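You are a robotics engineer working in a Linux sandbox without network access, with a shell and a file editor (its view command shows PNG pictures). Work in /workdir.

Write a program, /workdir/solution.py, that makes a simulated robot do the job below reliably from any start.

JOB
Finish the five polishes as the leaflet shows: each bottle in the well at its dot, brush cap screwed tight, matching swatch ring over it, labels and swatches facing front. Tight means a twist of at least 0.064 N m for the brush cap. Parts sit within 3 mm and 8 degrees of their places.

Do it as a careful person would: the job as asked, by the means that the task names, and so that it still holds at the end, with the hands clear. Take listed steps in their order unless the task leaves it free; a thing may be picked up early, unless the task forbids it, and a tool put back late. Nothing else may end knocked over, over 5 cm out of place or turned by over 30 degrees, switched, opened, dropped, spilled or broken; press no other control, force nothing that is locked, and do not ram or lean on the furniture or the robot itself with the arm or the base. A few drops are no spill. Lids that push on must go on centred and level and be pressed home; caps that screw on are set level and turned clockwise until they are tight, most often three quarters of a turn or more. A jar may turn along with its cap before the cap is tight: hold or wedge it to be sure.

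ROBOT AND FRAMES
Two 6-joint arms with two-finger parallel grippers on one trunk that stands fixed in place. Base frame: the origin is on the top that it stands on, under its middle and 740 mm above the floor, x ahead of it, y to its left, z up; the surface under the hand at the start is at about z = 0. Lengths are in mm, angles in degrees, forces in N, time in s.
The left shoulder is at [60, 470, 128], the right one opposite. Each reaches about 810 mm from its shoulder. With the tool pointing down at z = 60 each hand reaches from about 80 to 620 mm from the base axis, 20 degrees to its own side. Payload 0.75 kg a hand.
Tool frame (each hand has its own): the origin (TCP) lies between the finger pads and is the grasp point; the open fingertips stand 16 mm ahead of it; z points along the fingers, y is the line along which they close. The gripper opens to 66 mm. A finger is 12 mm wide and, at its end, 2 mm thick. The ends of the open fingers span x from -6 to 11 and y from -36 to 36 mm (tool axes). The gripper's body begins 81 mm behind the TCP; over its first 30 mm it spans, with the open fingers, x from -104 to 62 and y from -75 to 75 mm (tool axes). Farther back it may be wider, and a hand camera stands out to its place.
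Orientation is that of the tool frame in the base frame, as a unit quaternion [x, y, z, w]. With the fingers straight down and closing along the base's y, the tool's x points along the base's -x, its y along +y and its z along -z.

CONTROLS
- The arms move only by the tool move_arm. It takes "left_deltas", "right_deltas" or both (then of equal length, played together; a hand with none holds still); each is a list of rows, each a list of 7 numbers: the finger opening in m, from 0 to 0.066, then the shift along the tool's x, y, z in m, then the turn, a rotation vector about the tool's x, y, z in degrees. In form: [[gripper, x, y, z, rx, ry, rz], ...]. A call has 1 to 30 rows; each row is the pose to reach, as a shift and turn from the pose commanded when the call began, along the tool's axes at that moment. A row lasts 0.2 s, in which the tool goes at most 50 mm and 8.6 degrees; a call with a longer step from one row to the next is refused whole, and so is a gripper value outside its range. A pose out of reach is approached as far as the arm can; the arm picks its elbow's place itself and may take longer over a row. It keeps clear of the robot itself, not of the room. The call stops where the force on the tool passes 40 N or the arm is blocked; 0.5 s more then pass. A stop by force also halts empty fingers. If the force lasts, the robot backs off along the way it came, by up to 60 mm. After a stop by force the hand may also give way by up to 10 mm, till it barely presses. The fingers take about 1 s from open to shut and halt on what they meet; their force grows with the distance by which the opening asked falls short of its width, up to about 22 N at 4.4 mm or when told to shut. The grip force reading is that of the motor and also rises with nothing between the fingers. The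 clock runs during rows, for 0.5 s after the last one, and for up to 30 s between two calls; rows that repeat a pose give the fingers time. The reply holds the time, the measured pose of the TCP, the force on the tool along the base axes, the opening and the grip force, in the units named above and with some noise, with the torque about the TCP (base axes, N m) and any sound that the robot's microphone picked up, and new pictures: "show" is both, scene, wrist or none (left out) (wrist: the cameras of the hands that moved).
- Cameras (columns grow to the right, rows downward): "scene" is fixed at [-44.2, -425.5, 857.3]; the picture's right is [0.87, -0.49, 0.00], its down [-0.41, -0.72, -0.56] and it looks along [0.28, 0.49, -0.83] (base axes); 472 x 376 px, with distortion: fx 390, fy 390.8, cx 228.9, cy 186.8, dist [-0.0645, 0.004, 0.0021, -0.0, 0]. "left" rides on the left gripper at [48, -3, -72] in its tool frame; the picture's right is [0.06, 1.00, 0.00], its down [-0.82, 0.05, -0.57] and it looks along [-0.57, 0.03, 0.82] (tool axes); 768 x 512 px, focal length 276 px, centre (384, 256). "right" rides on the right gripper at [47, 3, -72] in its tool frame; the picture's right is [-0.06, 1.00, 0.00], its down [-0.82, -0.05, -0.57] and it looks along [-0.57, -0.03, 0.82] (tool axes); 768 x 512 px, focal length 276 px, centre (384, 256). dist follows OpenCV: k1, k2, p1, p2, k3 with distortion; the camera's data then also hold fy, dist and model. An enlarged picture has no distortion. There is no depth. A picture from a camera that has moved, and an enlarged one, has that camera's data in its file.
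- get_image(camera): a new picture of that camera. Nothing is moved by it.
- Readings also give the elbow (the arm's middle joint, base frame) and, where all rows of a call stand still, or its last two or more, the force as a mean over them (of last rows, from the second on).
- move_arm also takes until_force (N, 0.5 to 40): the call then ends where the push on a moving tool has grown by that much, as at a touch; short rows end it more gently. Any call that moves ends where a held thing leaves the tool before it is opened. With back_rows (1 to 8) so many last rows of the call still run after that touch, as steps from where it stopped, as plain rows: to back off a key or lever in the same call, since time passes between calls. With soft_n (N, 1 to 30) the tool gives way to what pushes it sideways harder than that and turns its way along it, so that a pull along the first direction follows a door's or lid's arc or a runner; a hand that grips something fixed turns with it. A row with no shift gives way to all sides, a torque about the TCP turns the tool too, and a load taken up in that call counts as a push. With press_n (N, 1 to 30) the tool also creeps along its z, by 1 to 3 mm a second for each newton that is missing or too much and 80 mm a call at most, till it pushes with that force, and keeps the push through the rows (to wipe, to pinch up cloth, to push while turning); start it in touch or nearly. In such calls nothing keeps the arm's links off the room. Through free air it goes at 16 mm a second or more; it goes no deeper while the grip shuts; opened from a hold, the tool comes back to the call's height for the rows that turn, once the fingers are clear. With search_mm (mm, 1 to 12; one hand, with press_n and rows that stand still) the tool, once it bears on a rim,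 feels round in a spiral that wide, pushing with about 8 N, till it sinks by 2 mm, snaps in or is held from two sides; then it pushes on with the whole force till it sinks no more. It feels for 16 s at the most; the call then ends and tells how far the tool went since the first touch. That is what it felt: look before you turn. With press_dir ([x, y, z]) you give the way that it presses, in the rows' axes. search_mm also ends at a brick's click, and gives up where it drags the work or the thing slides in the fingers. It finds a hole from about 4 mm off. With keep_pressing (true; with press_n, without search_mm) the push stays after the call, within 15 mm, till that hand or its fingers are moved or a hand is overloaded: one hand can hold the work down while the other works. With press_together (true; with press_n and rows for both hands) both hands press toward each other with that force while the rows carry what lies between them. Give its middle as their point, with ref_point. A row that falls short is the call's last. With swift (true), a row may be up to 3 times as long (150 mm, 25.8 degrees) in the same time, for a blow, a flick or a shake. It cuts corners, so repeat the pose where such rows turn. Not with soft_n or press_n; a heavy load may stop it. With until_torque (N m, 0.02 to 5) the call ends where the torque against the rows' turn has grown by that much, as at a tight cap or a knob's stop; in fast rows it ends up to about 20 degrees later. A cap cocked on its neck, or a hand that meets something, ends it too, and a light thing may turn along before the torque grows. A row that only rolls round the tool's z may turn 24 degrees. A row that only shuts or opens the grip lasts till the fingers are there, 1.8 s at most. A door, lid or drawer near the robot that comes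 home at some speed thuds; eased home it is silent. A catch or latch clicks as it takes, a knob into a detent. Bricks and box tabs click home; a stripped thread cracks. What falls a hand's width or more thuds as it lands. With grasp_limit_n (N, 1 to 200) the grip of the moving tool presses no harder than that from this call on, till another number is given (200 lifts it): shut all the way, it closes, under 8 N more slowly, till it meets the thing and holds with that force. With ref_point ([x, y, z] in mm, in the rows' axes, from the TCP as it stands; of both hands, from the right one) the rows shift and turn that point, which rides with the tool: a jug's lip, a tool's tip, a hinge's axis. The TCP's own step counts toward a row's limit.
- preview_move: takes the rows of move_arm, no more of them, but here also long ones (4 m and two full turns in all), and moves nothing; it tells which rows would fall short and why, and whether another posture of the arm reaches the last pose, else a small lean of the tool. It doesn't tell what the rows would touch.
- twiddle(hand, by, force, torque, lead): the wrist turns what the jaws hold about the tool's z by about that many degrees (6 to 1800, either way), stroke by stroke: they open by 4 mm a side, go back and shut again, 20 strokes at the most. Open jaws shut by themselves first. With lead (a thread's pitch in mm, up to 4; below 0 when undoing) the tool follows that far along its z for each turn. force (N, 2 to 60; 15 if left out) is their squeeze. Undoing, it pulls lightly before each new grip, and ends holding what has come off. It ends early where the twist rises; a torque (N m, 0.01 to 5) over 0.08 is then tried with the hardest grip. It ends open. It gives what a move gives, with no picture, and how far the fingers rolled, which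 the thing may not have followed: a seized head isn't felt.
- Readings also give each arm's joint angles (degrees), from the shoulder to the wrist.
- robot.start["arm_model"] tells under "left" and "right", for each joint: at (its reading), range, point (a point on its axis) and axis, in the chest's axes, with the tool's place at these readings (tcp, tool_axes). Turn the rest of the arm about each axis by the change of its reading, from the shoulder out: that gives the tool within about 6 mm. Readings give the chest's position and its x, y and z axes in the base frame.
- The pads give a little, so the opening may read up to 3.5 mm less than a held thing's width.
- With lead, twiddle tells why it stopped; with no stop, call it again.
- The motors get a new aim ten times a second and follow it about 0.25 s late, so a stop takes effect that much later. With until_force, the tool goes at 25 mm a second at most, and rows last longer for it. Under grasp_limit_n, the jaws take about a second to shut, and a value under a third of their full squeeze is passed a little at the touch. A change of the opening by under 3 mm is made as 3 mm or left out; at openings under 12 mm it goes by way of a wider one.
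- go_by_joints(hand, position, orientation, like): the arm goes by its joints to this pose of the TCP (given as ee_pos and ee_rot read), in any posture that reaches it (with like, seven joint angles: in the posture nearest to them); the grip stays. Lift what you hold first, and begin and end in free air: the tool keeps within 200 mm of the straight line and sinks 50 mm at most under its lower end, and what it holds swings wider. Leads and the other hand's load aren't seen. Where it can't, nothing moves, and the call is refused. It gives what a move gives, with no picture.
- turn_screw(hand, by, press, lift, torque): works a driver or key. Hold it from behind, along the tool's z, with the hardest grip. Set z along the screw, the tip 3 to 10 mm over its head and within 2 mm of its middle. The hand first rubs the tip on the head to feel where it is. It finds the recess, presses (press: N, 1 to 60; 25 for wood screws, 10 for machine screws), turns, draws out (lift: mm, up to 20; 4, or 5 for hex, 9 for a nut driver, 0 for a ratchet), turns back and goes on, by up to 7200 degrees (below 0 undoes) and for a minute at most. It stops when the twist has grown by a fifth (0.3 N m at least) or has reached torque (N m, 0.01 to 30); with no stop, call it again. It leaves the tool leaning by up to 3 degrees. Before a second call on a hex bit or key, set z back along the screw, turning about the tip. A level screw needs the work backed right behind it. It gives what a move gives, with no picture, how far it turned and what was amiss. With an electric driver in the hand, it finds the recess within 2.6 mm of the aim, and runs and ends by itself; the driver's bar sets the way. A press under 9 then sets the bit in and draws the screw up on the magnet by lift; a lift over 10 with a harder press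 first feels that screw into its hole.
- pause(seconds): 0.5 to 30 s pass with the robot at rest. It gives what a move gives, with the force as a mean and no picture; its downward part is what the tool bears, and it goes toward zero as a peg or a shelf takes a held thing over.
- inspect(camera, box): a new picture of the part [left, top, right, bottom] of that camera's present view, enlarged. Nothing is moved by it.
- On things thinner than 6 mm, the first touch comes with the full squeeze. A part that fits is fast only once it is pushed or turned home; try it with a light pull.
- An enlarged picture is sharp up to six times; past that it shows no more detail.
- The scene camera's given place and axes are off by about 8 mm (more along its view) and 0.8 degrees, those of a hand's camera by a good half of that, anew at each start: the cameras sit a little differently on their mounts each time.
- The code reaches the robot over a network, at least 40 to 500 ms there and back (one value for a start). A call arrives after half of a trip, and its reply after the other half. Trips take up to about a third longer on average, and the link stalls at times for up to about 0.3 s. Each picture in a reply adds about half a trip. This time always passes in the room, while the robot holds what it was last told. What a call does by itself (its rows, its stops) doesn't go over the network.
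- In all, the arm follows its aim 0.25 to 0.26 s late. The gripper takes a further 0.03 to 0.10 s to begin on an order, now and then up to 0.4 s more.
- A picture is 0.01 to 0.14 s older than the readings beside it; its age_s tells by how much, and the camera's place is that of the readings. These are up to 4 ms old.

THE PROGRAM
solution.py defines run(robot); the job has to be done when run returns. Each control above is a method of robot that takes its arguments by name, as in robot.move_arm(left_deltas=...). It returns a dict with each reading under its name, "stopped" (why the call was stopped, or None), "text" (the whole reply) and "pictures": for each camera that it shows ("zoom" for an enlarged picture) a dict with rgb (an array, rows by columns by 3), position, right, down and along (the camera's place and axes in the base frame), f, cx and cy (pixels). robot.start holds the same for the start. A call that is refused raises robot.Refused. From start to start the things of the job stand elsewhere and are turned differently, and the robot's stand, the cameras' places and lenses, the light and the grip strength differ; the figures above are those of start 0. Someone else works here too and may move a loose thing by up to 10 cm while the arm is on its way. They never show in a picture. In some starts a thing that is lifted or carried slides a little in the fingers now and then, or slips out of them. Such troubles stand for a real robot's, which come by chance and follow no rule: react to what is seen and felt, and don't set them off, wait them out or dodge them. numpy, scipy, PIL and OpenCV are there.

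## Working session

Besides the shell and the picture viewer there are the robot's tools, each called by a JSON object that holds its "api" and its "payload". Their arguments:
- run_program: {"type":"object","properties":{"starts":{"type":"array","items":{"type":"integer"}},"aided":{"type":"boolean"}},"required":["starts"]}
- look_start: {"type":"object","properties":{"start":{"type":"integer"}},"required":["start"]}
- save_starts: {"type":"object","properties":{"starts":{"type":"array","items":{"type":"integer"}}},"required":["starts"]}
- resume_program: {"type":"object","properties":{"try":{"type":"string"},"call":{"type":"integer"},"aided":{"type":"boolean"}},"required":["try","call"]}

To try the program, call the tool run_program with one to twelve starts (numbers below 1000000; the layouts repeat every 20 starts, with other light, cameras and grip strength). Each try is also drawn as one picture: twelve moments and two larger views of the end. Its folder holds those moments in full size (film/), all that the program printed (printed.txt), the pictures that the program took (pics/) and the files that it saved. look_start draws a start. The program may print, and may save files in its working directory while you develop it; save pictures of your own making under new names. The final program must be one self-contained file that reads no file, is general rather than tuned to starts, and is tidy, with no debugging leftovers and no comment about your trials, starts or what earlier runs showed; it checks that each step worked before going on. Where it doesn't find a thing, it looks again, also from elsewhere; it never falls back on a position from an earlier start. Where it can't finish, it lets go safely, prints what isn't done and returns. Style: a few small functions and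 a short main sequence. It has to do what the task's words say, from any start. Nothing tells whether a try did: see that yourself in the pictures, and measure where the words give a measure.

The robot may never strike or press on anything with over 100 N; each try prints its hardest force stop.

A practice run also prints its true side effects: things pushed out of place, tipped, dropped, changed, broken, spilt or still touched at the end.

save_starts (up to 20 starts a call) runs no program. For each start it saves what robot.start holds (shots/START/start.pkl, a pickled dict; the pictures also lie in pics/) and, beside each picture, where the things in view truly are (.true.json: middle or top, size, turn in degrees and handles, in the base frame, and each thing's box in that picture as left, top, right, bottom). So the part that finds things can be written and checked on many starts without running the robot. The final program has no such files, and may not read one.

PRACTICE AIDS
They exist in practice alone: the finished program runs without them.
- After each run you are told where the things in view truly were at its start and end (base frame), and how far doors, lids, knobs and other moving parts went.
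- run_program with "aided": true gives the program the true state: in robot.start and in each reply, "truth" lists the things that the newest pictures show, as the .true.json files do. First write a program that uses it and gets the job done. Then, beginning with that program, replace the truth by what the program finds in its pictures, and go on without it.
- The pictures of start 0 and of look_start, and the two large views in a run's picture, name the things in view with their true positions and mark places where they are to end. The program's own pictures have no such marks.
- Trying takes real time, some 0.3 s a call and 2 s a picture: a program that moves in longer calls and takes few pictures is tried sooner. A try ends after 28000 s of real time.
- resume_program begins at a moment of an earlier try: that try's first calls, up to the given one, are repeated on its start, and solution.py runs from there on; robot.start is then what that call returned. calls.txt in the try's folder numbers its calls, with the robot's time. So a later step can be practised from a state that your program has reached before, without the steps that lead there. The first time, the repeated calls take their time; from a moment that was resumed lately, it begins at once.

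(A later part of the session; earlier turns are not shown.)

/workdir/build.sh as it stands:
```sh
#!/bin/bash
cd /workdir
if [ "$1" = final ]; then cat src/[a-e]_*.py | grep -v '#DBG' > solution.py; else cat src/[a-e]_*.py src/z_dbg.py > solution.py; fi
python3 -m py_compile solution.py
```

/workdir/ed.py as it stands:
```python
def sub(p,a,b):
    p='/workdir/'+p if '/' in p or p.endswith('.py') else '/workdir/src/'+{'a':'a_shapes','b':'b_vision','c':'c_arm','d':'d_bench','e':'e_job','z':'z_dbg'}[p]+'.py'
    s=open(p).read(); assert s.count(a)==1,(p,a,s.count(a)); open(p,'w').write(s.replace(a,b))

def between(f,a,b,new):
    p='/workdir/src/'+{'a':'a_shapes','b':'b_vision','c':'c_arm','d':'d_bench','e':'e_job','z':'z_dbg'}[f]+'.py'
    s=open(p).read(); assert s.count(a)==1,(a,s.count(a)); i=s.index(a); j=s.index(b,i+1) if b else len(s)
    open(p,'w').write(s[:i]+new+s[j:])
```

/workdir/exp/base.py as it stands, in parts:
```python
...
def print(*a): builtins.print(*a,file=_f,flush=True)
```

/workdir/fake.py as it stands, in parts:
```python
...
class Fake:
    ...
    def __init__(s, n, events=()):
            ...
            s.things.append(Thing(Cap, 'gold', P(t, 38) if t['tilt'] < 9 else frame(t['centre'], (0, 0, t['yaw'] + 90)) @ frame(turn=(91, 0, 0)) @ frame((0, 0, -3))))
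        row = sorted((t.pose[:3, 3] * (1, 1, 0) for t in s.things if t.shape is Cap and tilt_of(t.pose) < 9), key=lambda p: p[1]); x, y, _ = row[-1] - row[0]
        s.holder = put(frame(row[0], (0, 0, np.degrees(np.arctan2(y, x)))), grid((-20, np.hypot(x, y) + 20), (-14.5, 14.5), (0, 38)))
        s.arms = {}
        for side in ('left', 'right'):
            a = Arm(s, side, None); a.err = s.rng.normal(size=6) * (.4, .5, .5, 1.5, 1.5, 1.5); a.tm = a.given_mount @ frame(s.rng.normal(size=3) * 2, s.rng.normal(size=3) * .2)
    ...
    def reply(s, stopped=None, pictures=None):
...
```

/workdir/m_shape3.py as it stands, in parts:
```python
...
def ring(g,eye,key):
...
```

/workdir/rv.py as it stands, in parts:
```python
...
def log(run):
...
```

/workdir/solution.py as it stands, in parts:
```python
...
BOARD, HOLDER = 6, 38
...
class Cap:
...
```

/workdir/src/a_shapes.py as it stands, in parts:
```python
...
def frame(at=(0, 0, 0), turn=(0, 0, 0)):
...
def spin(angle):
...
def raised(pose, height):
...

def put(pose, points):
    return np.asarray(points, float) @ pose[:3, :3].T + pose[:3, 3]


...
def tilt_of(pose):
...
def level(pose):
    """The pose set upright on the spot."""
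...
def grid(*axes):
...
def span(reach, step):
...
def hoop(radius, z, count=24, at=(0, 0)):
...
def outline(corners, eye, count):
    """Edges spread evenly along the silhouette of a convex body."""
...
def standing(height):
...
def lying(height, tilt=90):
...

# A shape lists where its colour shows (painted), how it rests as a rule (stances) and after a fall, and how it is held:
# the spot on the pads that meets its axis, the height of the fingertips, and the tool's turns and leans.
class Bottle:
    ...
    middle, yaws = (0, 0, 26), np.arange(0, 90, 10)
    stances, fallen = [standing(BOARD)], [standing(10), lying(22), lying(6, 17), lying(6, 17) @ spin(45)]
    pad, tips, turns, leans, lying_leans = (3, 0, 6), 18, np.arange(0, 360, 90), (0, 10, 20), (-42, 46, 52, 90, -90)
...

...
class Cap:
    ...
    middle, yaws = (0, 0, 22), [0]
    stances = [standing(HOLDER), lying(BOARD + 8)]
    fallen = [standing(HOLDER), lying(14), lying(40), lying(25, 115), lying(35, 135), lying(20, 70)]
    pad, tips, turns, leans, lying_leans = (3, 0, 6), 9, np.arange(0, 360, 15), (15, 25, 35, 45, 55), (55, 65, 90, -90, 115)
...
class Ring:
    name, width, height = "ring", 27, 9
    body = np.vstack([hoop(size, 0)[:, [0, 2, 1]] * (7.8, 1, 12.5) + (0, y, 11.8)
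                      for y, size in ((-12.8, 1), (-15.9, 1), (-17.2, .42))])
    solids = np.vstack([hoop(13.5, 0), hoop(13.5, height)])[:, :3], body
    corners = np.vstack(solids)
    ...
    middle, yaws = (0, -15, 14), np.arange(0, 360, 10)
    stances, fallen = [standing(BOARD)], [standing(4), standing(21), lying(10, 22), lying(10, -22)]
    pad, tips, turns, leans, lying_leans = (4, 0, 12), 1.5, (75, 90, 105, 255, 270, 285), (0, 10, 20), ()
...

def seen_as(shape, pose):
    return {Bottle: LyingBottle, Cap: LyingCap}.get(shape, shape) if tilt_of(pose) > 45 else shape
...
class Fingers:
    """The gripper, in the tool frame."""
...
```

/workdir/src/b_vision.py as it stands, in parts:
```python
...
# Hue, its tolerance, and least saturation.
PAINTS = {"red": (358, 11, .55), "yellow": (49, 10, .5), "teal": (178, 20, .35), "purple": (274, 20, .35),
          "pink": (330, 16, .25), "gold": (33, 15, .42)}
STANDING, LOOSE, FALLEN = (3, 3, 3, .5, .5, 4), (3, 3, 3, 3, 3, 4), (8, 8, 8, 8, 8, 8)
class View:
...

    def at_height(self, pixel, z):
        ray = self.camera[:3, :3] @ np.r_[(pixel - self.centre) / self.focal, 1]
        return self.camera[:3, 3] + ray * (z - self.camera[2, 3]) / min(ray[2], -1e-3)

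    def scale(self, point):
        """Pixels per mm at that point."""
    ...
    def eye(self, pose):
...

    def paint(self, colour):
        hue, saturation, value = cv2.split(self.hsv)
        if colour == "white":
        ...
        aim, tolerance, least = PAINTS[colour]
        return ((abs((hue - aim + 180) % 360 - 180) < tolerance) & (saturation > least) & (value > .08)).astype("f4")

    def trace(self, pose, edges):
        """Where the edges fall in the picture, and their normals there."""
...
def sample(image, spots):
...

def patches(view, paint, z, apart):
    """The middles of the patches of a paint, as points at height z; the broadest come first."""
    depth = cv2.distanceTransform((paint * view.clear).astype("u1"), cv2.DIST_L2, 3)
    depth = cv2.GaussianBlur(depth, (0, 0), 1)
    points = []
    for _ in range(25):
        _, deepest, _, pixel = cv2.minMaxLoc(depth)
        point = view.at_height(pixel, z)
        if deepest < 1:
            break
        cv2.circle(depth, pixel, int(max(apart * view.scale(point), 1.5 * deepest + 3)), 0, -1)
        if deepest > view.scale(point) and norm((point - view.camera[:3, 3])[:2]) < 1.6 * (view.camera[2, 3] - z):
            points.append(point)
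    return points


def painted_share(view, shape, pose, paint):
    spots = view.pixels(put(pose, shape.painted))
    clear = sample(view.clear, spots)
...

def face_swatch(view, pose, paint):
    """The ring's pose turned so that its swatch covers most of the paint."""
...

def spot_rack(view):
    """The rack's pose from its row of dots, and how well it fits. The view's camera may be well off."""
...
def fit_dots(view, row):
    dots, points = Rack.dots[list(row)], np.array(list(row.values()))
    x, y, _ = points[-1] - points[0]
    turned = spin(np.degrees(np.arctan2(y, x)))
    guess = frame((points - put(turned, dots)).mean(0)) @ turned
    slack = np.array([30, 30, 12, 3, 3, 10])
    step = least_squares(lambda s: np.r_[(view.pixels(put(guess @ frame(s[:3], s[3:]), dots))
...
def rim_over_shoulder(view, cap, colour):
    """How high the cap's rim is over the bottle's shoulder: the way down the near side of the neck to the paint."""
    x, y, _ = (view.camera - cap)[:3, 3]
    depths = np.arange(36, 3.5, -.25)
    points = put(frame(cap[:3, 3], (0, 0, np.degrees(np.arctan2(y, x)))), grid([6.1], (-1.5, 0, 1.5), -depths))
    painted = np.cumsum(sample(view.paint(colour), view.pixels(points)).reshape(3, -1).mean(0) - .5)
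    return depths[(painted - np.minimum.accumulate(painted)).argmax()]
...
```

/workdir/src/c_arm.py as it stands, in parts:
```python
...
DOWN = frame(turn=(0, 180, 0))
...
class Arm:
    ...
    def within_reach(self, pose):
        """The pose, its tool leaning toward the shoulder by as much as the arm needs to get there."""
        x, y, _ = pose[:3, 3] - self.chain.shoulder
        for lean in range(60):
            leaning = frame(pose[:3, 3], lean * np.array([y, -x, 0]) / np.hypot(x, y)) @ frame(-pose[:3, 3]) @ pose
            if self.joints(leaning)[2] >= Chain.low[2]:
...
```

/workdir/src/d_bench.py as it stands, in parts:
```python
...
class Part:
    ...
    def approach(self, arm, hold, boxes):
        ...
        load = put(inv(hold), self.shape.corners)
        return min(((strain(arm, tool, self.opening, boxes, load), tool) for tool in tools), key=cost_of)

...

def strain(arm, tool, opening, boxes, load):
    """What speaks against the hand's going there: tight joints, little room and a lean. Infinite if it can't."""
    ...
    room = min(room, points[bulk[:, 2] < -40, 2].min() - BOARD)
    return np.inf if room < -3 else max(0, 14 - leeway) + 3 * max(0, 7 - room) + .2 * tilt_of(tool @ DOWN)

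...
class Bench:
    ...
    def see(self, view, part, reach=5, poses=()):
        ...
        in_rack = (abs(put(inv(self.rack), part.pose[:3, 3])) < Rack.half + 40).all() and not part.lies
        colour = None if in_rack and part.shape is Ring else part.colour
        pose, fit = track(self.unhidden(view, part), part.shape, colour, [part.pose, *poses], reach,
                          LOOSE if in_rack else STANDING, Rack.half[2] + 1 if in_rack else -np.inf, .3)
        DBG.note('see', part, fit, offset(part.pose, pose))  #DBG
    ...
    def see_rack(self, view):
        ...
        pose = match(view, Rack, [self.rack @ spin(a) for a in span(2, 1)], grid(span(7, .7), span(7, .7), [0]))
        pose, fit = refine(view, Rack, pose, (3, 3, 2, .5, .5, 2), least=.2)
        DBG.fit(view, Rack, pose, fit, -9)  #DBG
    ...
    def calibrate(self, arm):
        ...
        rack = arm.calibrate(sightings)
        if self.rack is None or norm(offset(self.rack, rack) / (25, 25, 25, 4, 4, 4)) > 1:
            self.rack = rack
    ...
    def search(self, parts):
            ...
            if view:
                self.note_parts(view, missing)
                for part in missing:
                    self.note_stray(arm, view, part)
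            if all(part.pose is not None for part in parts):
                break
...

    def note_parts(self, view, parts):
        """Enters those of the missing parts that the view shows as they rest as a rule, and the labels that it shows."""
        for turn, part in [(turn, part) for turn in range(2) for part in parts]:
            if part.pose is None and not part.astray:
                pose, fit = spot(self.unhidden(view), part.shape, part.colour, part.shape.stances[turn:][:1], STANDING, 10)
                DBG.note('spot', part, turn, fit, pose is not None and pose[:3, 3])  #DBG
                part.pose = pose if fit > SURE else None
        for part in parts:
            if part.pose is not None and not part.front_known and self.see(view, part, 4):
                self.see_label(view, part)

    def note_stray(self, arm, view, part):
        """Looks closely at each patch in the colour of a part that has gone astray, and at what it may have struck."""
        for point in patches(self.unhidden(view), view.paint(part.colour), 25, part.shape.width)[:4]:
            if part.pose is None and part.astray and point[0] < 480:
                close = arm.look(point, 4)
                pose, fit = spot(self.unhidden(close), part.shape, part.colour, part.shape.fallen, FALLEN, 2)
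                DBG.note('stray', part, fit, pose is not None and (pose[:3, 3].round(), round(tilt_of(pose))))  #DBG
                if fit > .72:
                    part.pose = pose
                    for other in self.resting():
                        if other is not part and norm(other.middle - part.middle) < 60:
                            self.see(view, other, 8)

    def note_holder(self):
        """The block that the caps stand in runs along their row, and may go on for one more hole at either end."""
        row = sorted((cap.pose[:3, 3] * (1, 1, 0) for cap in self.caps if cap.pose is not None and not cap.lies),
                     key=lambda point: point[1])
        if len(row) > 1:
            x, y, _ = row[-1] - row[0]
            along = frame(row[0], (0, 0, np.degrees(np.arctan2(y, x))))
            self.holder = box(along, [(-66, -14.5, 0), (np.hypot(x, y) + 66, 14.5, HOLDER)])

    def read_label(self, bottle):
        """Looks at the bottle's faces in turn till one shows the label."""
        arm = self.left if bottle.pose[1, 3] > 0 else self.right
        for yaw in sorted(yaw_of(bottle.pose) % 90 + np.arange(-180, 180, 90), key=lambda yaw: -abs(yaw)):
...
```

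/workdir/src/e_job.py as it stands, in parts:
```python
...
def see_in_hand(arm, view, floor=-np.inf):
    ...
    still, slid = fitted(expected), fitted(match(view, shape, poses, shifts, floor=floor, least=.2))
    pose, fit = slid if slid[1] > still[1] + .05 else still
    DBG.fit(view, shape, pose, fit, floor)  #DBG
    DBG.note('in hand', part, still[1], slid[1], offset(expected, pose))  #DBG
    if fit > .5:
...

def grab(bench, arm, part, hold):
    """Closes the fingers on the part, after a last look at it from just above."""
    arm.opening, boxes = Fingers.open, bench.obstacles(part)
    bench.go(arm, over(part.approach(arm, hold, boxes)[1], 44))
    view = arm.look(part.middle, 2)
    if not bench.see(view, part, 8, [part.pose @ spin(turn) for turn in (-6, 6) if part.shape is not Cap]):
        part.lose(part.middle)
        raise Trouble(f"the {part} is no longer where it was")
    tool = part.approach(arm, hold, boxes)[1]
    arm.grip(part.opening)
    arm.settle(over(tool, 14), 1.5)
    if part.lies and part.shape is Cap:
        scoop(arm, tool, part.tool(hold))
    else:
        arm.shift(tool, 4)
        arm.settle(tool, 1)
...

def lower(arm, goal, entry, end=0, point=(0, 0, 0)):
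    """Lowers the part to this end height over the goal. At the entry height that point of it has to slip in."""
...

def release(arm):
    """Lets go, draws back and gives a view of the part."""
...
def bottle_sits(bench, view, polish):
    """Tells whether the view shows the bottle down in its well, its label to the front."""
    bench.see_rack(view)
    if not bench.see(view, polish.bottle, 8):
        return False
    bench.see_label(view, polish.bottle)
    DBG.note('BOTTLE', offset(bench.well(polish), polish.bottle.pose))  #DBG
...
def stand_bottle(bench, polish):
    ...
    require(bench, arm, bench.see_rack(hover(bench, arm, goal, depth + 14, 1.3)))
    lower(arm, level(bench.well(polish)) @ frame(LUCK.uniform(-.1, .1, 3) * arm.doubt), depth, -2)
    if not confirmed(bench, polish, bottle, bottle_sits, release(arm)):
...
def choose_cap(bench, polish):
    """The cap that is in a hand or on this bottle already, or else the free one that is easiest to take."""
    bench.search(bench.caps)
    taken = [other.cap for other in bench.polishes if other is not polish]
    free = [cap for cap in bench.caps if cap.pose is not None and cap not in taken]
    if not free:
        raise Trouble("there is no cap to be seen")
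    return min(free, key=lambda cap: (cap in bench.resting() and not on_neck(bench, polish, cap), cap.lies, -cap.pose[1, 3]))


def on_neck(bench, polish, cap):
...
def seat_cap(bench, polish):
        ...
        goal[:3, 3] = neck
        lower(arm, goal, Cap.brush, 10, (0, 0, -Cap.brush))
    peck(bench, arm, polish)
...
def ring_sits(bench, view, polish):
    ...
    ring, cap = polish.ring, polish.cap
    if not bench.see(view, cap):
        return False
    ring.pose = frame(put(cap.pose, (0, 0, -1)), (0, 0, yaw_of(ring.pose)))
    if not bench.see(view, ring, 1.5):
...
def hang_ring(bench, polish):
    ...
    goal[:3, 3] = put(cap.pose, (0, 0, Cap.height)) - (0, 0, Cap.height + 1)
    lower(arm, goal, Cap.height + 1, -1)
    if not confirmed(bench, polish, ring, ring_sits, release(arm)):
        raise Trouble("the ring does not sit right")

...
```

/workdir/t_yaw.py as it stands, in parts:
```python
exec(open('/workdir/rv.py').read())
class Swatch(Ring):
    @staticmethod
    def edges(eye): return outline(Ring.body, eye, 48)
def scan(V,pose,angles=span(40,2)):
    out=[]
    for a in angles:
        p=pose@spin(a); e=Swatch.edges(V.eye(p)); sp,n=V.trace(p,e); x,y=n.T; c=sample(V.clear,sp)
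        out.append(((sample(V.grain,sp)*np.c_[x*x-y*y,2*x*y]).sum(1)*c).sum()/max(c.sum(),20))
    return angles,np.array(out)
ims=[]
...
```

View /tmp/m.png

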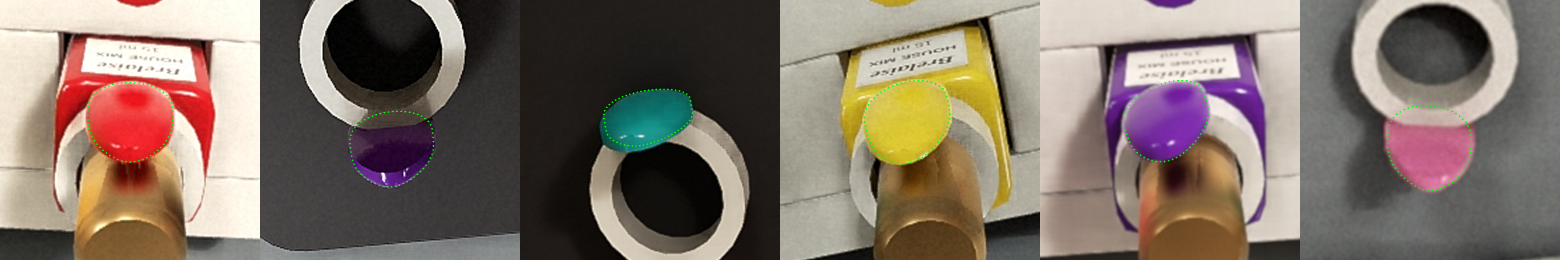

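```bash
cd /workdir && for s in 301 123; do awk '/=====/{p=($5=="stand_bottle")} p' runs/024_start$s/log.txt | grep -E "settle|lowered|see rack|TROUBLE|BOTTLE|END" | grep -B4 -A0 -E "TROUBLE|BOTTLE" | grep -E "settle|lowered|TROUBLE|BOTTLE" | awk '/settle/{s=$0; sub(/^.*settle/,"",s); next} /lowered/{l=$0; sub(/^.*lowered/,"",l); next} /TROUBLE/{print $3, "FAIL", s, l; next} {b=$0; sub(/^.*BOTTLE/,"",b); print $3,"ok", s, l, b}' | sed 's/  */ /g' | cut -c1-140; done
```

```text
v17 FAIL 4 [-0.76 -0.18 0.14] -2 [ 0.54 -0.91 11.89] [-1.1, 3.0, 16.7]
v18 FAIL 0 [-0.14 0.97 -0.98] -2 [ 0.59 -0.89 11.8 ] [-1.4, 3.1, 17.5]
v20 ok 3 [-0.1 -0.72 0.44] -2 [ 0.95 -0.78 2.31] [3.8, -4.5, 8.7] [ 0.27 0.78 0.54 0.86 0.31 -0.27]
v23 ok 2 [-0.1 -0.03 1.38] -2 [ 0.46 -0.67 1.85] [2.7, -5.4, 8.6] [-0.21 0.33 0.99 0.2 0.23 -0.52]
v26 ok 2 [ 0.56 0.52 -0.32] -2 [ 0.81 -0.82 1.98] [1.2, -1.4, 5.4] [-0.02 0.35 0.92 -0.07 0.1 -0.78]
v29 ok 1 [0.68 0.58 0.29] -2 [ 0.69 -0.67 2.39] [-0.8, 1.1, 10.4] [-0.03 0.57 0.78 0.01 0.04 -0.28]
v31 FAIL 1 [0.23 0.05 0.22] -2 [ 1.7 -1.72 12.64] [-5.0, 5.4, 30.1]
v32 FAIL 4 [-0.64 0.11 -0.05] -2 [ 1.98 -3.83 13.73] [-4.3, 5.7, 29.9]
v33 FAIL 1 [-0.07 0.76 1.33] -2 [ 0.97 -0.93 11.81] [-5.0, 5.1, 31.0]
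v34 FAIL 1 [0.34 0.23 1.22] -2 [ 0.72 -1.05 12.63] [-4.4, 6.0, 31.3]
v35 FAIL 3 [-0.68 0.54 -0.64] -2 [ 4.38 -4.81 14.65] [-5.2, 6.2, 27.7]
v39 FAIL 2 [ 0.07 -0.37 1.65] -2 [ 0.49 -1.24 11.88] [-5.5, 5.5, 30.5]
v41 ok 3 [ 0.61 -0.63 1.65] -2 [ 0.17 -0.88 1.64] [-0.6, 1.1, 12.7] [ 0.62 0.02 0.16 -0.6 0.22 0.81]
v17 FAIL 4 [-0.3 0.66 -4.64] -2 [ 0.16 -1.5 13.72] [-10.3, 19.7, 17.1]
v18 FAIL 0 [0.36 0.82 1.23] -2 [-0.02 -1.79 14.54] [-2.4, 6.9, 20.4]
v19 FAIL 2 [ 0.19 -0.41 0.57] -2 [ 0.24 -1.49 15.2 ] [-4.6, 8.3, 18.3]
v21 ok 3 [-0.22 -0.66 0.14] -2 [ 0.15 -0.49 2.4 ] [0.4, 1.0, 7.7] [ 0. 0.12 0.86 1.26 0.3 -0.84]
v24 ok 1 [ 0.59 0.59 -0.97] -2 [-0.04 -0.72 3.09] [2.8, -5.3, 11.2] [ 0.1 -0.04 1.09 1.04 0.11 -0.98]
v38 ok 1 [-0.18 0.33 0.79] -2 [ 1.18 -0.95 3.98] [1.8, -0.9, 14.6] [0.66 1.42 1.03 0.66 0.19 0.18]
v41 ok 3 [ 0.27 0.24 -0.51] -2 [ 0.42 -0.73 2.93] [0.2, -0.4, 8.4] [ 0.13 0.67 1.13 1.16 -0.04 0.43]
v43 FAIL 2 [-0.17 0.56 -0.31] -2 [ 1.36 -3.57 13.46] [-3.1, 4.2, 30.6]
v45 ok 0 [-0.14 0.52 -0.53] -2 [ 0.24 -0.13 3.3 ] [-2.8, 5.3, 12.2] [ 0.76 0.57 0.38 0.64 -0.21 0.29]
```

```bash
cd /workdir && cat > e3.py <<'E'
from ed import sub, between
# --- shapes
sub('a','''    body = np.vstack([hoop(size, 0)[:, [0, 2, 1]] * (7.8, 1, 12.5) + (0, y, 11.8)
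                      for y, size in ((-12.8, 1), (-15.9, 1), (-17.2, .42))])
''','''    egg = np.array([(7 * x * (1 - .2 * z), 0, 12.8 * z) for x, z in hoop(1, 0)[:, :2]])
    body = np.vstack([egg + (0, -13.3, 13), egg + (0, -15.6, 13), .42 * egg + (0, -17.1, 13)])
''')
sub('a','''def seen_as(shape, pose):''','''class Swatch(Ring):
    """It alone tells how the ring is turned."""

    @staticmethod
    def edges(eye):
        return outline(Ring.body, eye, 48)


def seen_as(shape, pose):''')
sub('a','stances = [standing(HOLDER), lying(BOARD + 8)]\n    fallen = [standing(HOLDER), lying(14),','stance = standing(HOLDER)\n    fallen = [stance, lying(14),')
sub('a','stances, fallen = [standing(BOARD)], [standing(10)','stance, fallen = standing(BOARD), [standing(10)')
sub('a','stances, fallen = [standing(BOARD)], [standing(4)','stance, fallen = standing(BOARD), [standing(4)')
sub('a','how it rests as a rule (stances)','how it rests as a rule (stance)')
sub('a','''def put(pose, points):''','''def turned(pose, about, yaw):
    return frame(about, (0, 0, yaw)) @ frame(np.negative(about)) @ pose


def bearing(way):
    return np.degrees(np.arctan2(way[1], way[0]))


def put(pose, points):''')
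# --- vision
sub('b','"red": (358, 11, .55)','"red": (359, 7, .6)')
sub('b','"pink": (330, 16, .25)','"pink": (333, 19, .25)')
sub('b','''    def at_height(self, pixel, z):
        ray = self.camera[:3, :3] @ np.r_[(pixel - self.centre) / self.focal, 1]
        return self.camera[:3, 3] + ray * (z - self.camera[2, 3]) / min(ray[2], -1e-3)
''','''    def at_height(self, pixels, z):
        rays = (pixels - self.centre) / self.focal @ self.camera[:3, :2].T + self.camera[:3, 2]
        return self.camera[:3, 3] + rays * (z - self.camera[2, 3]) / np.minimum(rays[..., 2:], -1e-3)
''')
sub('b','''    def paint(self, colour):
''','''    def paint(self, colour, leeway=0):
''')
sub('b','''        return ((abs((hue - aim + 180) % 360 - 180) < tolerance) & (saturation > least) & (value > .08)).astype("f4")
''','''        near = abs((hue - aim + 180) % 360 - 180) < tolerance + leeway
        return (near & (saturation > least) & (value > .08)).astype("f4")
''')
between('b','def patches(view, paint, z, apart):','def painted_share(','''def patches(view, paint, z, apart):
    """The middles of the patches of a paint on the table, as points at height z; the broadest come first."""
    ground = view.at_height(np.dstack(np.indices(paint.shape)[::-1]), z)
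    near = norm((ground - view.camera[:3, 3])[..., :2], axis=2) < 1.6 * (view.camera[2, 3] - z)
    paint = paint * view.clear * near * (ground[..., 0] < 540) * (abs(ground[..., 1]) < 590)
    depth, points = cv2.GaussianBlur(cv2.distanceTransform(paint.astype("u1"), cv2.DIST_L2, 3), (0, 0), 1), []
    for _ in range(25):
        _, deepest, _, pixel = cv2.minMaxLoc(depth)
        point = ground[pixel[::-1]]
        if deepest < 1:
            break
        cv2.circle(depth, pixel, int(max(apart * view.scale(point), 1.5 * deepest + 3)), 0, -1)
        if deepest > view.scale(point):
            points.append(point)
    return points


''')
between('b','def face_swatch(view, pose, paint):','def spot_rack(view):','''def face_swatch(view, pose, paint=None):
    """The ring's pose turned to suit its swatch, if that is in sight."""
    if sample(view.clear, view.trace(pose, Swatch.edges(view.eye(pose)))[0]).mean() < .35:
        return pose
    pose = match(view, Swatch, [pose @ spin(angle) for angle in span(39, 1.5)], np.zeros((1, 3)), paint)
    return refine(view, Swatch, pose, (.01, .01, .5, .01, .01, 2), start=1.5)[0]


def track(view, shape, paint, poses, reach, slack=STANDING, floor=-np.inf, least=.6):
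    """The part's pose within reach of one of these, and how well it fits (0 to 1). With no paint, edges alone count."""
    shape, slack = seen_as(shape, poses[0]), np.maximum(slack, LOOSE) if tilt_of(poses[0]) > 4 else slack
    step = max(2.5 * view.zoom / view.scale(poses[0][:3, 3]), reach / 14)
    pose = match(view, shape, poses, grid(span(reach, step), span(reach, step), [0]), paint, floor)
    pose, fit = refine(view, shape, pose, slack, floor, least=least)
    if shape is Ring:
        pose, fit = refine(view, shape, face_swatch(view, pose, paint), (*slack[:5], .5), floor, 2, least)
    if shape is LyingCap:
        pose = pose @ spin(-np.degrees(np.arctan2(pose[2, 0], pose[2, 1])))
    DBG.fit(view, shape, pose, fit, floor)  #DBG
    return pose, fit if paint is None else fit * min(1, painted_share(view, shape, pose, paint) / .6)


def spot(view, shape, colour, stances, slack, count):
    """The pose and fit of the part that suits best, in one of these stances, one of so many patches of its colour."""
    paint, found = view.paint(colour), [(None, 0)]
    for stance in stances:
        middle = put(stance, seen_as(shape, stance).middle)
        yaw_sets = [shape.yaws] if tilt_of(stance) < 1 else np.arange(0, 360, 10).reshape(4, -1)
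        for point in patches(view, paint, middle[2], .8 * shape.width)[:count]:
            for yaws in yaw_sets:
                poses = [frame(point, (0, 0, yaw)) @ frame(-middle) @ stance for yaw in yaws]
                found.append(track(view, shape, paint, poses, 8 if shape is Ring else 18, slack))
    return max(found, key=lambda hit: hit[1])


''')
sub('b','''    x, y, _ = points[-1] - points[0]
    turned = spin(np.degrees(np.arctan2(y, x)))
    guess = frame((points - put(turned, dots)).mean(0)) @ turned
''','''    along = spin(bearing(points[-1] - points[0]))
    guess = frame((points - put(along, dots)).mean(0)) @ along
''')
sub('b','''    x, y, _ = (view.camera - cap)[:3, 3]
    depths = np.arange(36, 3.5, -.25)
    points = put(frame(cap[:3, 3], (0, 0, np.degrees(np.arctan2(y, x)))), grid([6.1], (-1.5, 0, 1.5), -depths))
''','''    depths = np.arange(36, 3.5, -.25)
    points = put(frame(cap[:3, 3], (0, 0, bearing((view.camera - cap)[:3, 3]))), grid([6.1], (-1.5, 0, 1.5), -depths))
''')
sub('c','''        x, y, _ = pose[:3, 3] - self.chain.shoulder
        return self.within_reach(self.aloft(frame(pose[:3, 3], (0, 0, np.degrees(np.arctan2(y, x)))) @ DOWN, load))
''','''        outward = bearing(pose[:3, 3] - self.chain.shoulder)
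        return self.within_reach(self.aloft(frame(pose[:3, 3], (0, 0, outward)) @ DOWN, load))
''')
# --- bench
sub('d','strain(arm, tool, self.opening, boxes, load), tool)','strain(arm, tool, self.opening, boxes, load, 8 if may_roll else 3), tool)')
sub('d','        return min(((strain(arm, tool, self.opening, boxes, load, 8 if may_roll else 3), tool) for tool in tools), key=cost_of)',
 '        squeeze = 8 if may_roll else 3\n        return min(((strain(arm, tool, self.opening, boxes, load, squeeze), tool) for tool in tools), key=cost_of)')
sub('d','def strain(arm, tool, opening, boxes, load):','def strain(arm, tool, opening, boxes, load, squeeze=3):')
sub('d','np.inf if room < -3 else','np.inf if room < -squeeze else')
sub('d','''        colour = None if in_rack and part.shape is Ring else part.colour
        pose, fit = track(self.unhidden(view, part), part.shape, colour, [part.pose, *poses], reach,
''','''        paint = None if in_rack and part.shape is Ring else view.paint(part.colour, 0 if part.shape is Cap else 12)
        pose, fit = track(self.unhidden(view, part), part.shape, paint, [part.pose, *poses], reach,
''')
sub('d','(3, 3, 2, .5, .5, 2), least=.2)','(3, 3, 2, .5, .5, 2), least=.13)')
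sub('d','(25, 25, 25, 4, 4, 4)) > 1','(45, 45, 45, 6, 6, 6)) > 1')
between('d','''                self.note_parts(view, missing)
''','''            if all(part.pose is not None for part in parts):''','''                self.note_parts(view, missing)
                for part in [part for part in missing if part.pose is None and (part.astray or part.shape is Cap)][:1]:
                    self.note_stray(arm, view, part)
''')
between('d','    def note_parts(self, view, parts):','    def note_holder(self):','''    def note_parts(self, view, parts):
        """Enters those of the missing parts that the view shows as they rest as a rule, and the labels that it shows."""
        for part in parts:
            if part.pose is None and not part.astray:
                pose, fit = spot(self.unhidden(view), part.shape, part.colour, [part.shape.stance], STANDING, 10)
                DBG.note('spot', part, fit, pose is not None and pose[:3, 3])  #DBG
                part.pose = pose if fit > SURE else None
        for part in parts:
            if part.pose is not None and not part.front_known and self.see(view, part, 4):
                self.see_label(view, part)

    def spot_stray(self, arm, part, point, zoom):
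        """The part's pose and fit in an enlarged view of the point, however it lies."""
        pose, fit = spot(self.unhidden(arm.look(point, zoom)), part.shape, part.colour, part.shape.fallen, FALLEN, 2)
        DBG.note('stray', part, zoom, fit, pose is not None and (pose[:3, 3].round(), round(tilt_of(pose)), round(bearing(pose[:3, 2]))))  #DBG
        return pose, fit

    def note_stray(self, arm, view, part):
        """Looks for the part among the patches of its colour, then at the likeliest from near by, along its length."""
        points = patches(self.unhidden(view), view.paint(part.colour), 25, part.shape.width)
        points = sorted(points, key=lambda point: norm(point[:2] - part.near))[:3]
        pose, fit = max([self.spot_stray(arm, part, point, 4) for point in points], key=lambda hit: hit[1], default=(0, 0))
        if fit < .45:
            return
        middle = put(pose, (0, 0, part.shape.height / 2))
        along = (bearing(pose[:3, 2]) + 90) % 180 - 90 if tilt_of(pose) > 45 else 0
        if self.look_at(arm, middle * (1, 1, 0), 130, (along, along - 180, 0, 45, -45)):
            pose, fit = self.spot_stray(arm, part, middle, 2.5)
            part.pose = pose if fit > .58 else None
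        if part.pose is not None and part.astray:
            view = arm.look()
            for other in self.resting():
                if other is not part and norm(other.middle - part.middle) < 60:
                    self.see(view, other, 8)

''')
sub('d','''            x, y, _ = row[-1] - row[0]
            along = frame(row[0], (0, 0, np.degrees(np.arctan2(y, x))))
            self.holder = box(along, [(-66, -14.5, 0), (np.hypot(x, y) + 66, 14.5, HOLDER)])
''','''            along = frame(row[0], (0, 0, bearing(row[-1] - row[0])))
            self.holder = box(along, [(-66, -14.5, 0), (norm(row[-1] - row[0]) + 66, 14.5, HOLDER)])
''')
# --- job
sub('e','''    pose, fit = slid if slid[1] > still[1] + .05 else still
''','''    pose, fit = slid if slid[1] > still[1] + .05 else still
    pose = face_swatch(view, pose) if shape is Ring else pose
''')
between('e','def grab(bench, arm, part, hold):','    arm.grip(part.opening)','''def grab(bench, arm, part, hold):
    """Closes the fingers on the part, after a last look at it from just above."""
    arm.opening, boxes = Fingers.open, bench.obstacles(part)
    for _ in range(2):
        bench.go(arm, over(part.approach(arm, hold, boxes)[1], 44))
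        view, expected = arm.look(part.middle, 2), part.middle
        if not any(bench.see(view, part, reach, [turned(part.pose, expected, yaw) for yaw in (-7, 7)]) for reach in (8, 25)):
            part.lose(expected)
            raise Trouble(f"the {part} is no longer where it was")
        if part.shape is Bottle and norm(part.middle - expected) > 15:
            part.front_known = False
        if norm(part.middle - expected) < 9:
            break
    tool = part.approach(arm, hold, boxes)[1]
''')
between('e','def lower(arm, goal, entry, end=0, point=(0, 0, 0)):','def release(arm):','''def lower(arm, goal, entry, end, tries=1, point=(0, 0, 0)):
    """Lowers the part to this end height over the goal. At the entry height that point of it has to slip in.

    Further tries aim a little beside the goal, first toward the shoulder, for the arm tends to reach too far.
    """
    tool, point = goal @ arm.hold, put(inv(arm.hold), point)
    inward = bearing(arm.chain.shoulder - goal[:3, 3]) + LUCK.uniform(-4, 4) * arm.doubt

    def reaches(aim, height):
        arm.shift(raised(aim, height), 3, touching=True)
        left = put(arm.pose, point) - put(raised(aim, height), point)
        DBG.note('lowered', height, left, arm.reply[arm.side + '_force'])  #DBG
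        return left[2] < 5 - min(height, 0)

    for k in range(tries):
        aim = frame(put(spin(inward + 120 * (k - 1)), (1.7 if k else 0, 0, 0))) @ tool
        arm.shift(raised(aim, entry + 4), 6)
        arm.settle(raised(aim, entry + 4), 1, point)
        if (entry - 9 < end or reaches(aim, entry - 9)) and reaches(tool, end):
            return
    raise Trouble(f"the {arm.held} does not go in")


''')
sub('e','lower(arm, level(bench.well(polish)) @ frame(LUCK.uniform(-.1, .1, 3) * arm.doubt), depth, -2)','lower(arm, level(bench.well(polish)), depth, -2, tries=4)')
sub('e','lower(arm, goal, Cap.brush, 10, (0, 0, -Cap.brush))','lower(arm, goal, Cap.brush, 10, point=(0, 0, -Cap.brush))')
sub('e','''    lower(arm, goal, Cap.height + 1, -1)
    if not confirmed(bench, polish, ring, ring_sits, release(arm)):
''','''    lower(arm, goal, Cap.height + 1, -1, tries=3)
    view = release(arm)
    if not confirmed(bench, polish, ring, ring_sits, view if view.eye(goal)[1] < 0 else None):
''')
sub('e','''    if not bench.see(view, cap):
        return False
    ring.pose''','''    bench.see_rack(view)
    if not bench.see(view, cap):
        return False
    ring.pose''')
sub('e','''    bench.search(bench.caps)
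    taken = [other.cap for other in bench.polishes if other is not polish]
    free = [cap for cap in bench.caps if cap.pose is not None and cap not in taken]
    if not free:
''','''    taken = [other.cap for other in bench.polishes if other is not polish]
    free = [cap for cap in bench.caps if cap not in taken]
    if all(cap.pose is None for cap in free):
        bench.search(free[:1])
    free = [cap for cap in free if cap.pose is not None]
    if not free:
''')
E
python3 e3.py && ./build.sh && sed -n '/t *64\|^  6[0-9] /p' runs/024_start303/log.txt | cut -c1-220 | head; grep -n "class\|def " fake.py | head -30
```

```text
  62 c38 v14 settle 4 [-7.63  6.6  -3.79]
  64 c39 v14 STOPPED left stopped in row 3 (left hand): the force on the tool passed its limit at 46 N (the readings are from after the stop); the commanded pose is now the measured one
  64 c39 v14 TROUBLE stopped in row 3 (left hand): the force on the tool passed its limit at 46 N (the readings are from after the stop); the commanded pose is now the measured one
  66 c41 v14 ===== stand_bottle pink
  66 c41 v14 PLAN pink bottle 1 11.14 left lean 20.00 [-15.79  -1.18 134.18 -23.18  48.45  99.12]
  68 c43 v15 see pink bottle 0.94 [ 5.46  3.82 -0.37 -0.09 -0.09  1.59]
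7:class Refused(Exception): pass
8:class Thing:
9:    def __init__(s, shape, colour, pose): s.shape, s.colour, s.pose, s.turned, s.on = shape, colour, pose, 0, None
10:class Fake:
12:    def __init__(s, n, events=()):
28:    def true(s, a): return a.chain.pose(a.q + a.err)
29:    def support(s, t):
46:    def move_arm(s, left_deltas=None, right_deltas=None, until_torque=None, **k):
94:    def reply(s, stopped=None, pictures=None):
100:    def render(s, side, box=None):
104:        def fill(points, colour):
116:        def key(t): return (-round(norm((t.pose[:3, 3] - eye)[:2]) / 12) if not any(t is b.thing for b in s.arms.values()) else 99, t.pose[2, 3] + (t.shape is Cap) * 5)
117:        def sort(t):
143:    def go_by_joints(s, hand, position, orientation, like):
145:    def pause(s, seconds): s.t += seconds; return s.reply()
146:    def get_image(s, camera): return s.reply(pictures={camera: s.render(camera)})
147:    def inspect(s, camera, box): return s.reply(pictures={'zoom': s.render(camera, box)})
```

```bash
cd /workdir && python3 - <<'E'
exec(open('/workdir/rv.py').read())
M=log('024_start303')['moves']
for m in M:
    if m['side']=='left' and m['t']<70: print('%3.0f'%m['t'],m['n'],'goal',m['goal'].round(0),'miss',m['q']-m['goal'],'F',m['F'])
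E
grep calibrated runs/024_start303/log.txt | cut -c1-200; sed -n '/v13 .*PLAN/,/v14 settle/p' runs/024_start303/log.txt | cut -c1-150; python3 mont.py /tmp/m.png 2 480 runs/024_start303/v014.jpg runs/024_start303/v015.jpg
```

```text
  4 15 goal [-20. -19. 110.   0.  88. -20.] miss [ 0.18 -0.21  2.06 -0.86 -2.52  0.58] F [6.0, -2.6, 1.6]
 27 12 goal [-62.  35.  39.   0. 106. -62.] miss [-0.07 -1.53  3.24  0.08 -2.53  0.52] F [-6.0, 11.9, -6.4]
 29 5 goal [-55.  27.  72.   0.  80. -55.] miss [ 0.09  0.06  0.59 -0.3  -1.84  0.27] F [7.7, -12.4, 0.7]
 32 9 goal [-55.  28.  76.   0.  76.   0.] miss [ 0.09  0.63 -0.4  -0.09 -1.3  -0.22] F [0.2, -0.1, 3.9]
 37 17 goal [ -55.   28.   74.    0.   79. -105.] miss [ 0.01  0.25 -0.09 -0.54 -1.11  0.33] F [3.5, -4.5, -4.6]
 40 9 goal [-69.  19.  92.  21.  63. -77.] miss [ 0.18  0.17  0.19  0.31 -1.17 -0.68] F [5.3, -11.2, -1.4]
 42 5 goal [-60.  16.  83.   6.  73. -36.] miss [-0.   -0.24  0.82 -0.06 -1.33  0.22] F [-1.1, 1.1, -5.4]
 45 7 goal [-38.  -4. 101.   4.  87. -33.] miss [ 0.27  0.05  1.15 -0.52 -1.84  0.59] F [7.0, -5.6, 0.8]
 48 1 goal [-43.  -1.  97.   4.  86. -38.] miss [ 0.87 -0.09  0.95 -0.61 -1.18  1.1 ] F [-5.6, 4.5, -2.9]
 50 4 goal [-60. -13. 108.   4.  88. -55.] miss [ 0.54 -0.42  1.    0.13 -1.38  0.25] F [3.4, -5.3, 2.9]
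 55 16 goal [-16.  -8. 129. -19.  59.  92.] miss [-0.29  1.52 -0.09 -1.07 -1.82  1.67] F [-0.3, 0.5, 4.5]
 58 4 goal [-16.  -4. 133. -22.  52.  97.] miss [ 0.04  0.57 -1.05 -1.66 -1.07  0.65] F [-1.5, 3.6, 30.1]
 59 2 goal [-16.  -4. 133. -22.  52.  97.] miss [ 0.2   0.61 -1.   -2.11 -1.14  0.79] F [2.3, 2.5, 24.6]
 60 2 goal [-16.  -4. 133. -22.  52.  97.] miss [ 0.12  0.34 -0.73 -2.34 -1.3   0.98] F [5.5, 2.2, 23.7]
 61 2 goal [-16.  -4. 133. -22.  52.  97.] miss [-0.11  0.27 -0.69 -2.24 -1.4   0.86] F [4.6, 0.8, 25.1]
 62 2 goal [-16.  -4. 133. -22.  52.  97.] miss [-0.21  0.04 -0.42 -2.25 -1.46  0.79] F [5.1, -2.5, 25.0]
 64 6 goal [-16.  -1. 134. -23.  48.  99.] miss [ 0.13 -2.17 -1.78 -2.28  0.89 -0.82] F [1.1, -0.5, 0.4]
 66 5 goal [-16.  -8. 129. -22.  57.  93.] miss [-0.41 -0.9  -0.91  1.45  0.85 -0.57] F [1.9, -0.8, -6.5]
 68 2 goal [-16.  -8. 130. -19.  59.  93.] miss [-0.23 -1.14  0.37  0.93  0.75 -0.91] F [0.8, -0.4, 4.1]
  19 c11 v4 calibrated right 5 [-0.09  0.23 -0.08  1.82 -1.31 -0.54] [-1.51 -3.73  1.68] [ 0.01 -0.01 -2.5  -0.41 -0.55  0.  ] [284.37  52.57] -78.70
  42 c24 v10 calibrated left 6 [ 0.13 -0.86  0.25 -4.01 -2.33 -3.14] [0.82 1.   1.13] [ 1.47 -1.14 -5.77  0.25 -0.35  2.22] [284.79  42.74] -80.91
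  50 c30 v13 PLAN pink bottle 1 11.17 left lean 20.00 [-15.73  -1.19 133.65 -23.21  48.64  98.31]
  55 c32 v14 see pink bottle 0.97 [-0.87 -3.01 -2.26 -0.07  0.16 -0.78]
  62 c38 v14 settle 4 [-7.63  6.6  -3.79]
```

View /tmp/m.png

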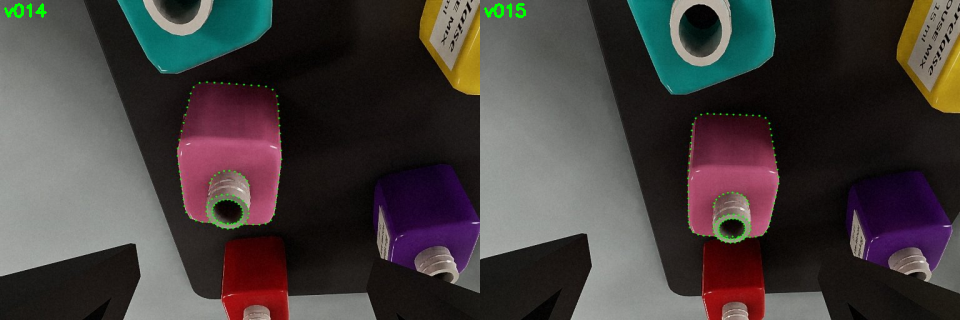

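```bash
cd /workdir && python3 - <<'E'
from ed import sub
sub('e','''    arm.settle(over(tool, 14), 1.5)
''','''    top = put(part.pose, part.shape.solids[0])[:, 2].max()
    arm.settle(over(tool, top + 4 - put(tool, (0, 0, Fingers.tip))[2]), 1.5)
''')
E
./build.sh; grep -n "stances" fake.py src/*.py | cut -c1-140; mkdir -p /tmp/f1 /tmp/f3; (cd /tmp/f1 && timeout 560 python3 /workdir/fake.py 0 > out.txt 2>&1 &) ; cd /tmp/f3 && timeout 560 python3 /workdir/fake.py 3 > out.txt 2>&1; tail -n 22 /tmp/f1/out.txt /tmp/f3/out.txt | cut -c1-150
```

```text
src/b_vision.py:184:def spot(view, shape, colour, stances, slack, count):
src/b_vision.py:185:    """The pose and fit of the part that suits best, in one of these stances, one of so many patches of its colour."""
src/b_vision.py:187:    for stance in stances:
==> /tmp/f1/out.txt <==

==> /tmp/f3/out.txt <==
```

```bash
cd /workdir; pkill -f fake.py; for d in f1 f3; do grep -E "=====|TROUBLE" /tmp/$d/log.txt | cut -c1-90 | awk '{k=$4" "$5" "$6" "$7" "$8; if(!(k in n)) print; n[k]++}' | tail -14; tail -3 /tmp/$d/log.txt | cut -c1-120; done; sed -n 100,125p fake.py | cut -c1-200; tail -12 fake.py | cut -c1-160
```

```text
    def render(s, side, box=None):
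        a = s.arms[side]; cam = s.true(a) @ a.tm; f, c = a.lens.focal, a.lens.centre; eye = cam[:3, 3]
        if box: z = 768 / (box[2] - box[0]); f, c = f * z, (c - box[:2] + .5) * z - .5
        im = np.full((512, 768, 3), (120, 125, 130), 'u1'); ci = inv(cam)
        def fill(points, colour):
            p = put(ci, points)
            if p[:, 2].min() < 3: p = p[p[:, 2] > 3]
            if len(p) < 3: return
            uv = np.clip(p[:, :2] / p[:, 2:] * f + c, -20000, 20000); h = cv2.convexHull(uv.astype('f4'))[:, 0]
            cv2.fillConvexPoly(big, ((h * 3 + 1) * 16).astype('i4'), tuple(int(x) for x in colour), cv2.LINE_8, 4)
        big = cv2.resize(im, None, fx=3, fy=3)
        H = lambda *k: hoop(*k)[:, :3]
        fill(put(s.rack, grid((-150, 150), (-38.4, 38.4), (0, 21))), (150, 150, 150)); fill(put(s.rack, grid((-150, 150), (-38.4, 38.4), [21])), (200, 200, 200))
        for d, w, col in zip(Rack.dots, Rack.wells, Rack.colours):
            fill(put(s.rack, H(8.7, 21, 32, d[:2])), RGB[col]); fill(put(s.rack, grid((-15.85, 15.85), (-15.85, 15.85), [21]) + w * (1, 1, 0)), (130, 130, 130))
        fill(s.holder, (70, 70, 80))
        def key(t): return (-round(norm((t.pose[:3, 3] - eye)[:2]) / 12) if not any(t is b.thing for b in s.arms.values()) else 99, t.pose[2, 3] + (t.shape is Cap) * 5)
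        def sort(t):
            base = [b for b in s.things if b.shape is Bottle and norm((b.pose - t.pose)[:2, 3]) < 6]
            return (key(base[0] if base and key(t)[0] < 99 else t)[0], key(t)[1])
        for t in sorted(s.things, key=sort):
            col = np.array(RGB[t.colour]); P = lambda p: put(t.pose, p); e = put(inv(t.pose), eye)
            if t.shape is Bottle:
                b = P(Bottle.body); b[:, 2] = np.maximum(b[:, 2], 21 if t.pose[2, 3] == 9.3 else 0); fill(b, col * .8); fill(P(rounded_square(13.5, 36)), col)
                if e[1] < -15: fill(P(grid((-11, 11), [-15], (14, 33))), (235, 235, 235))
                fill(P(np.vstack([H(6.08, 36), H(6.08, 47)])), col * .55); fill(P(H(6.08, 47)), col * .9 + 20); fill(P(H(4.37, 47)), col * .3)
        a = s.arms[hand]; p = frame(position); p[:3, :3] = Rotation.from_quat(orientation).as_matrix(); a.aim = a.chain.joints(p); return s.reply()
    def pause(s, seconds): s.t += seconds; return s.reply()
    def get_image(s, camera): return s.reply(pictures={camera: s.render(camera)})
    def inspect(s, camera, box): return s.reply(pictures={'zoom': s.render(camera, box)})
if __name__ == '__main__':
    n = int(sys.argv[1]); os.makedirs(f'/workdir/fake/{n}', exist_ok=True); os.chdir(f'/workdir/fake/{n}'); os.system('rm -f v*.jpg'); DBG.f = open('log.txt', '
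    r = Fake(n, [((a.split(':')[0], int(a.split(':')[1])), 1) for a in sys.argv[2:]]); t0 = time.time(); run(r)
    print(n, 'sim %.0f wall %.0f calls' % (r.t, time.time() - t0), DBG.calls)
    for t in r.things:
        w = s = min((offset(r.rack @ frame(w), t.pose) for w in Rack.wells), key=lambda o: abs(o[0]))
        ok = abs(w[:2]).max() < 3 and abs(w[2] - {Bottle: 0, Cap: 37, Ring: 36}[t.shape]) < .5 and (t.shape is Cap or abs(w[5]) < 8)
        if not ok: print('BAD', t.colour, t.shape.name, w)
```

```bash
cd /workdir; sed -i 's/fill(P(np.vstack(\[H(6.08, 36), H(6.08, 47)\])), col \* .55); fill(P(H(6.08, 47)), col \* .9 + 20); fill(P(H(4.37, 47)), col \* .3)/fill(P(np.vstack([H(6.08, 36), H(6.08, 47)])), (170, 170, 170)); fill(P(H(6.08, 47)), (225, 225, 225)); fill(P(H(4.37, 47)), (40, 40, 40))/' fake.py; for d in 0 3; do grep -E "TROUBLE|Error" fake/$d/log.txt | cut -c1-90 | awk '{k=$4" "$5" "$6" "$7" "$8; if(!(k in n)) print; n[k]++}' | tail -5; done; (timeout 500 python3 fake.py 0 > /tmp/o0.txt 2>&1 &) ; timeout 500 python3 fake.py 3 > /tmp/o3.txt 2>&1; sleep 5; tail -n 8 /tmp/o0.txt /tmp/o3.txt | cut -c1-150;  for d in 0 3; do grep -E "TROUBLE|Error" fake/$d/log.txt | cut -c1-90 | awk '{k=$4" "$5" "$6" "$7" "$8; if(!(k in n)) print; n[k]++}' | tail -5; done
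```

```text
 288 c154 v41 TROUBLE the cap has not slipped over the neck
1270 c746 v208 TROUBLE the fingers have missed the gold cap
1275 c749 v208 TROUBLE neither hand can take the gold cap
1418 c848 v245 TROUBLE there is no cap to be seen
 298 c162 v47 TROUBLE the cap has not slipped over the neck
 772 c475 v131 TROUBLE the fingers have missed the gold cap
 995 c622 v177 TROUBLE there is no cap to be seen
==> /tmp/o0.txt <==
things 15
0 sim 1056 wall 91 calls 539

==> /tmp/o3.txt <==
things 15
The pink polish is not done: the fingers have missed the gold cap
3 sim 1157 wall 139 calls 637
BAD pink ring [ 281.56 -125.59   -3.3    -0.     -0.   -105.  ]
BAD gold cap [217.23  -5.82   5.75  66.   -75.92 -74.61]
 422 c247 v67 TROUBLE the fingers have missed the gold cap
```

```bash
cd /workdir; python3 - <<'E'
from ed import sub
sub('z',"    def note(*a):\n","    troubles = 0\n    def note(*a):\n        if a[0] == '=====' and DBG.troubles > 12: raise RuntimeError('enough troubles')\n        DBG.troubles += a[0] == 'TROUBLE'\n")
E
./build.sh
```

```text
(no output)
```

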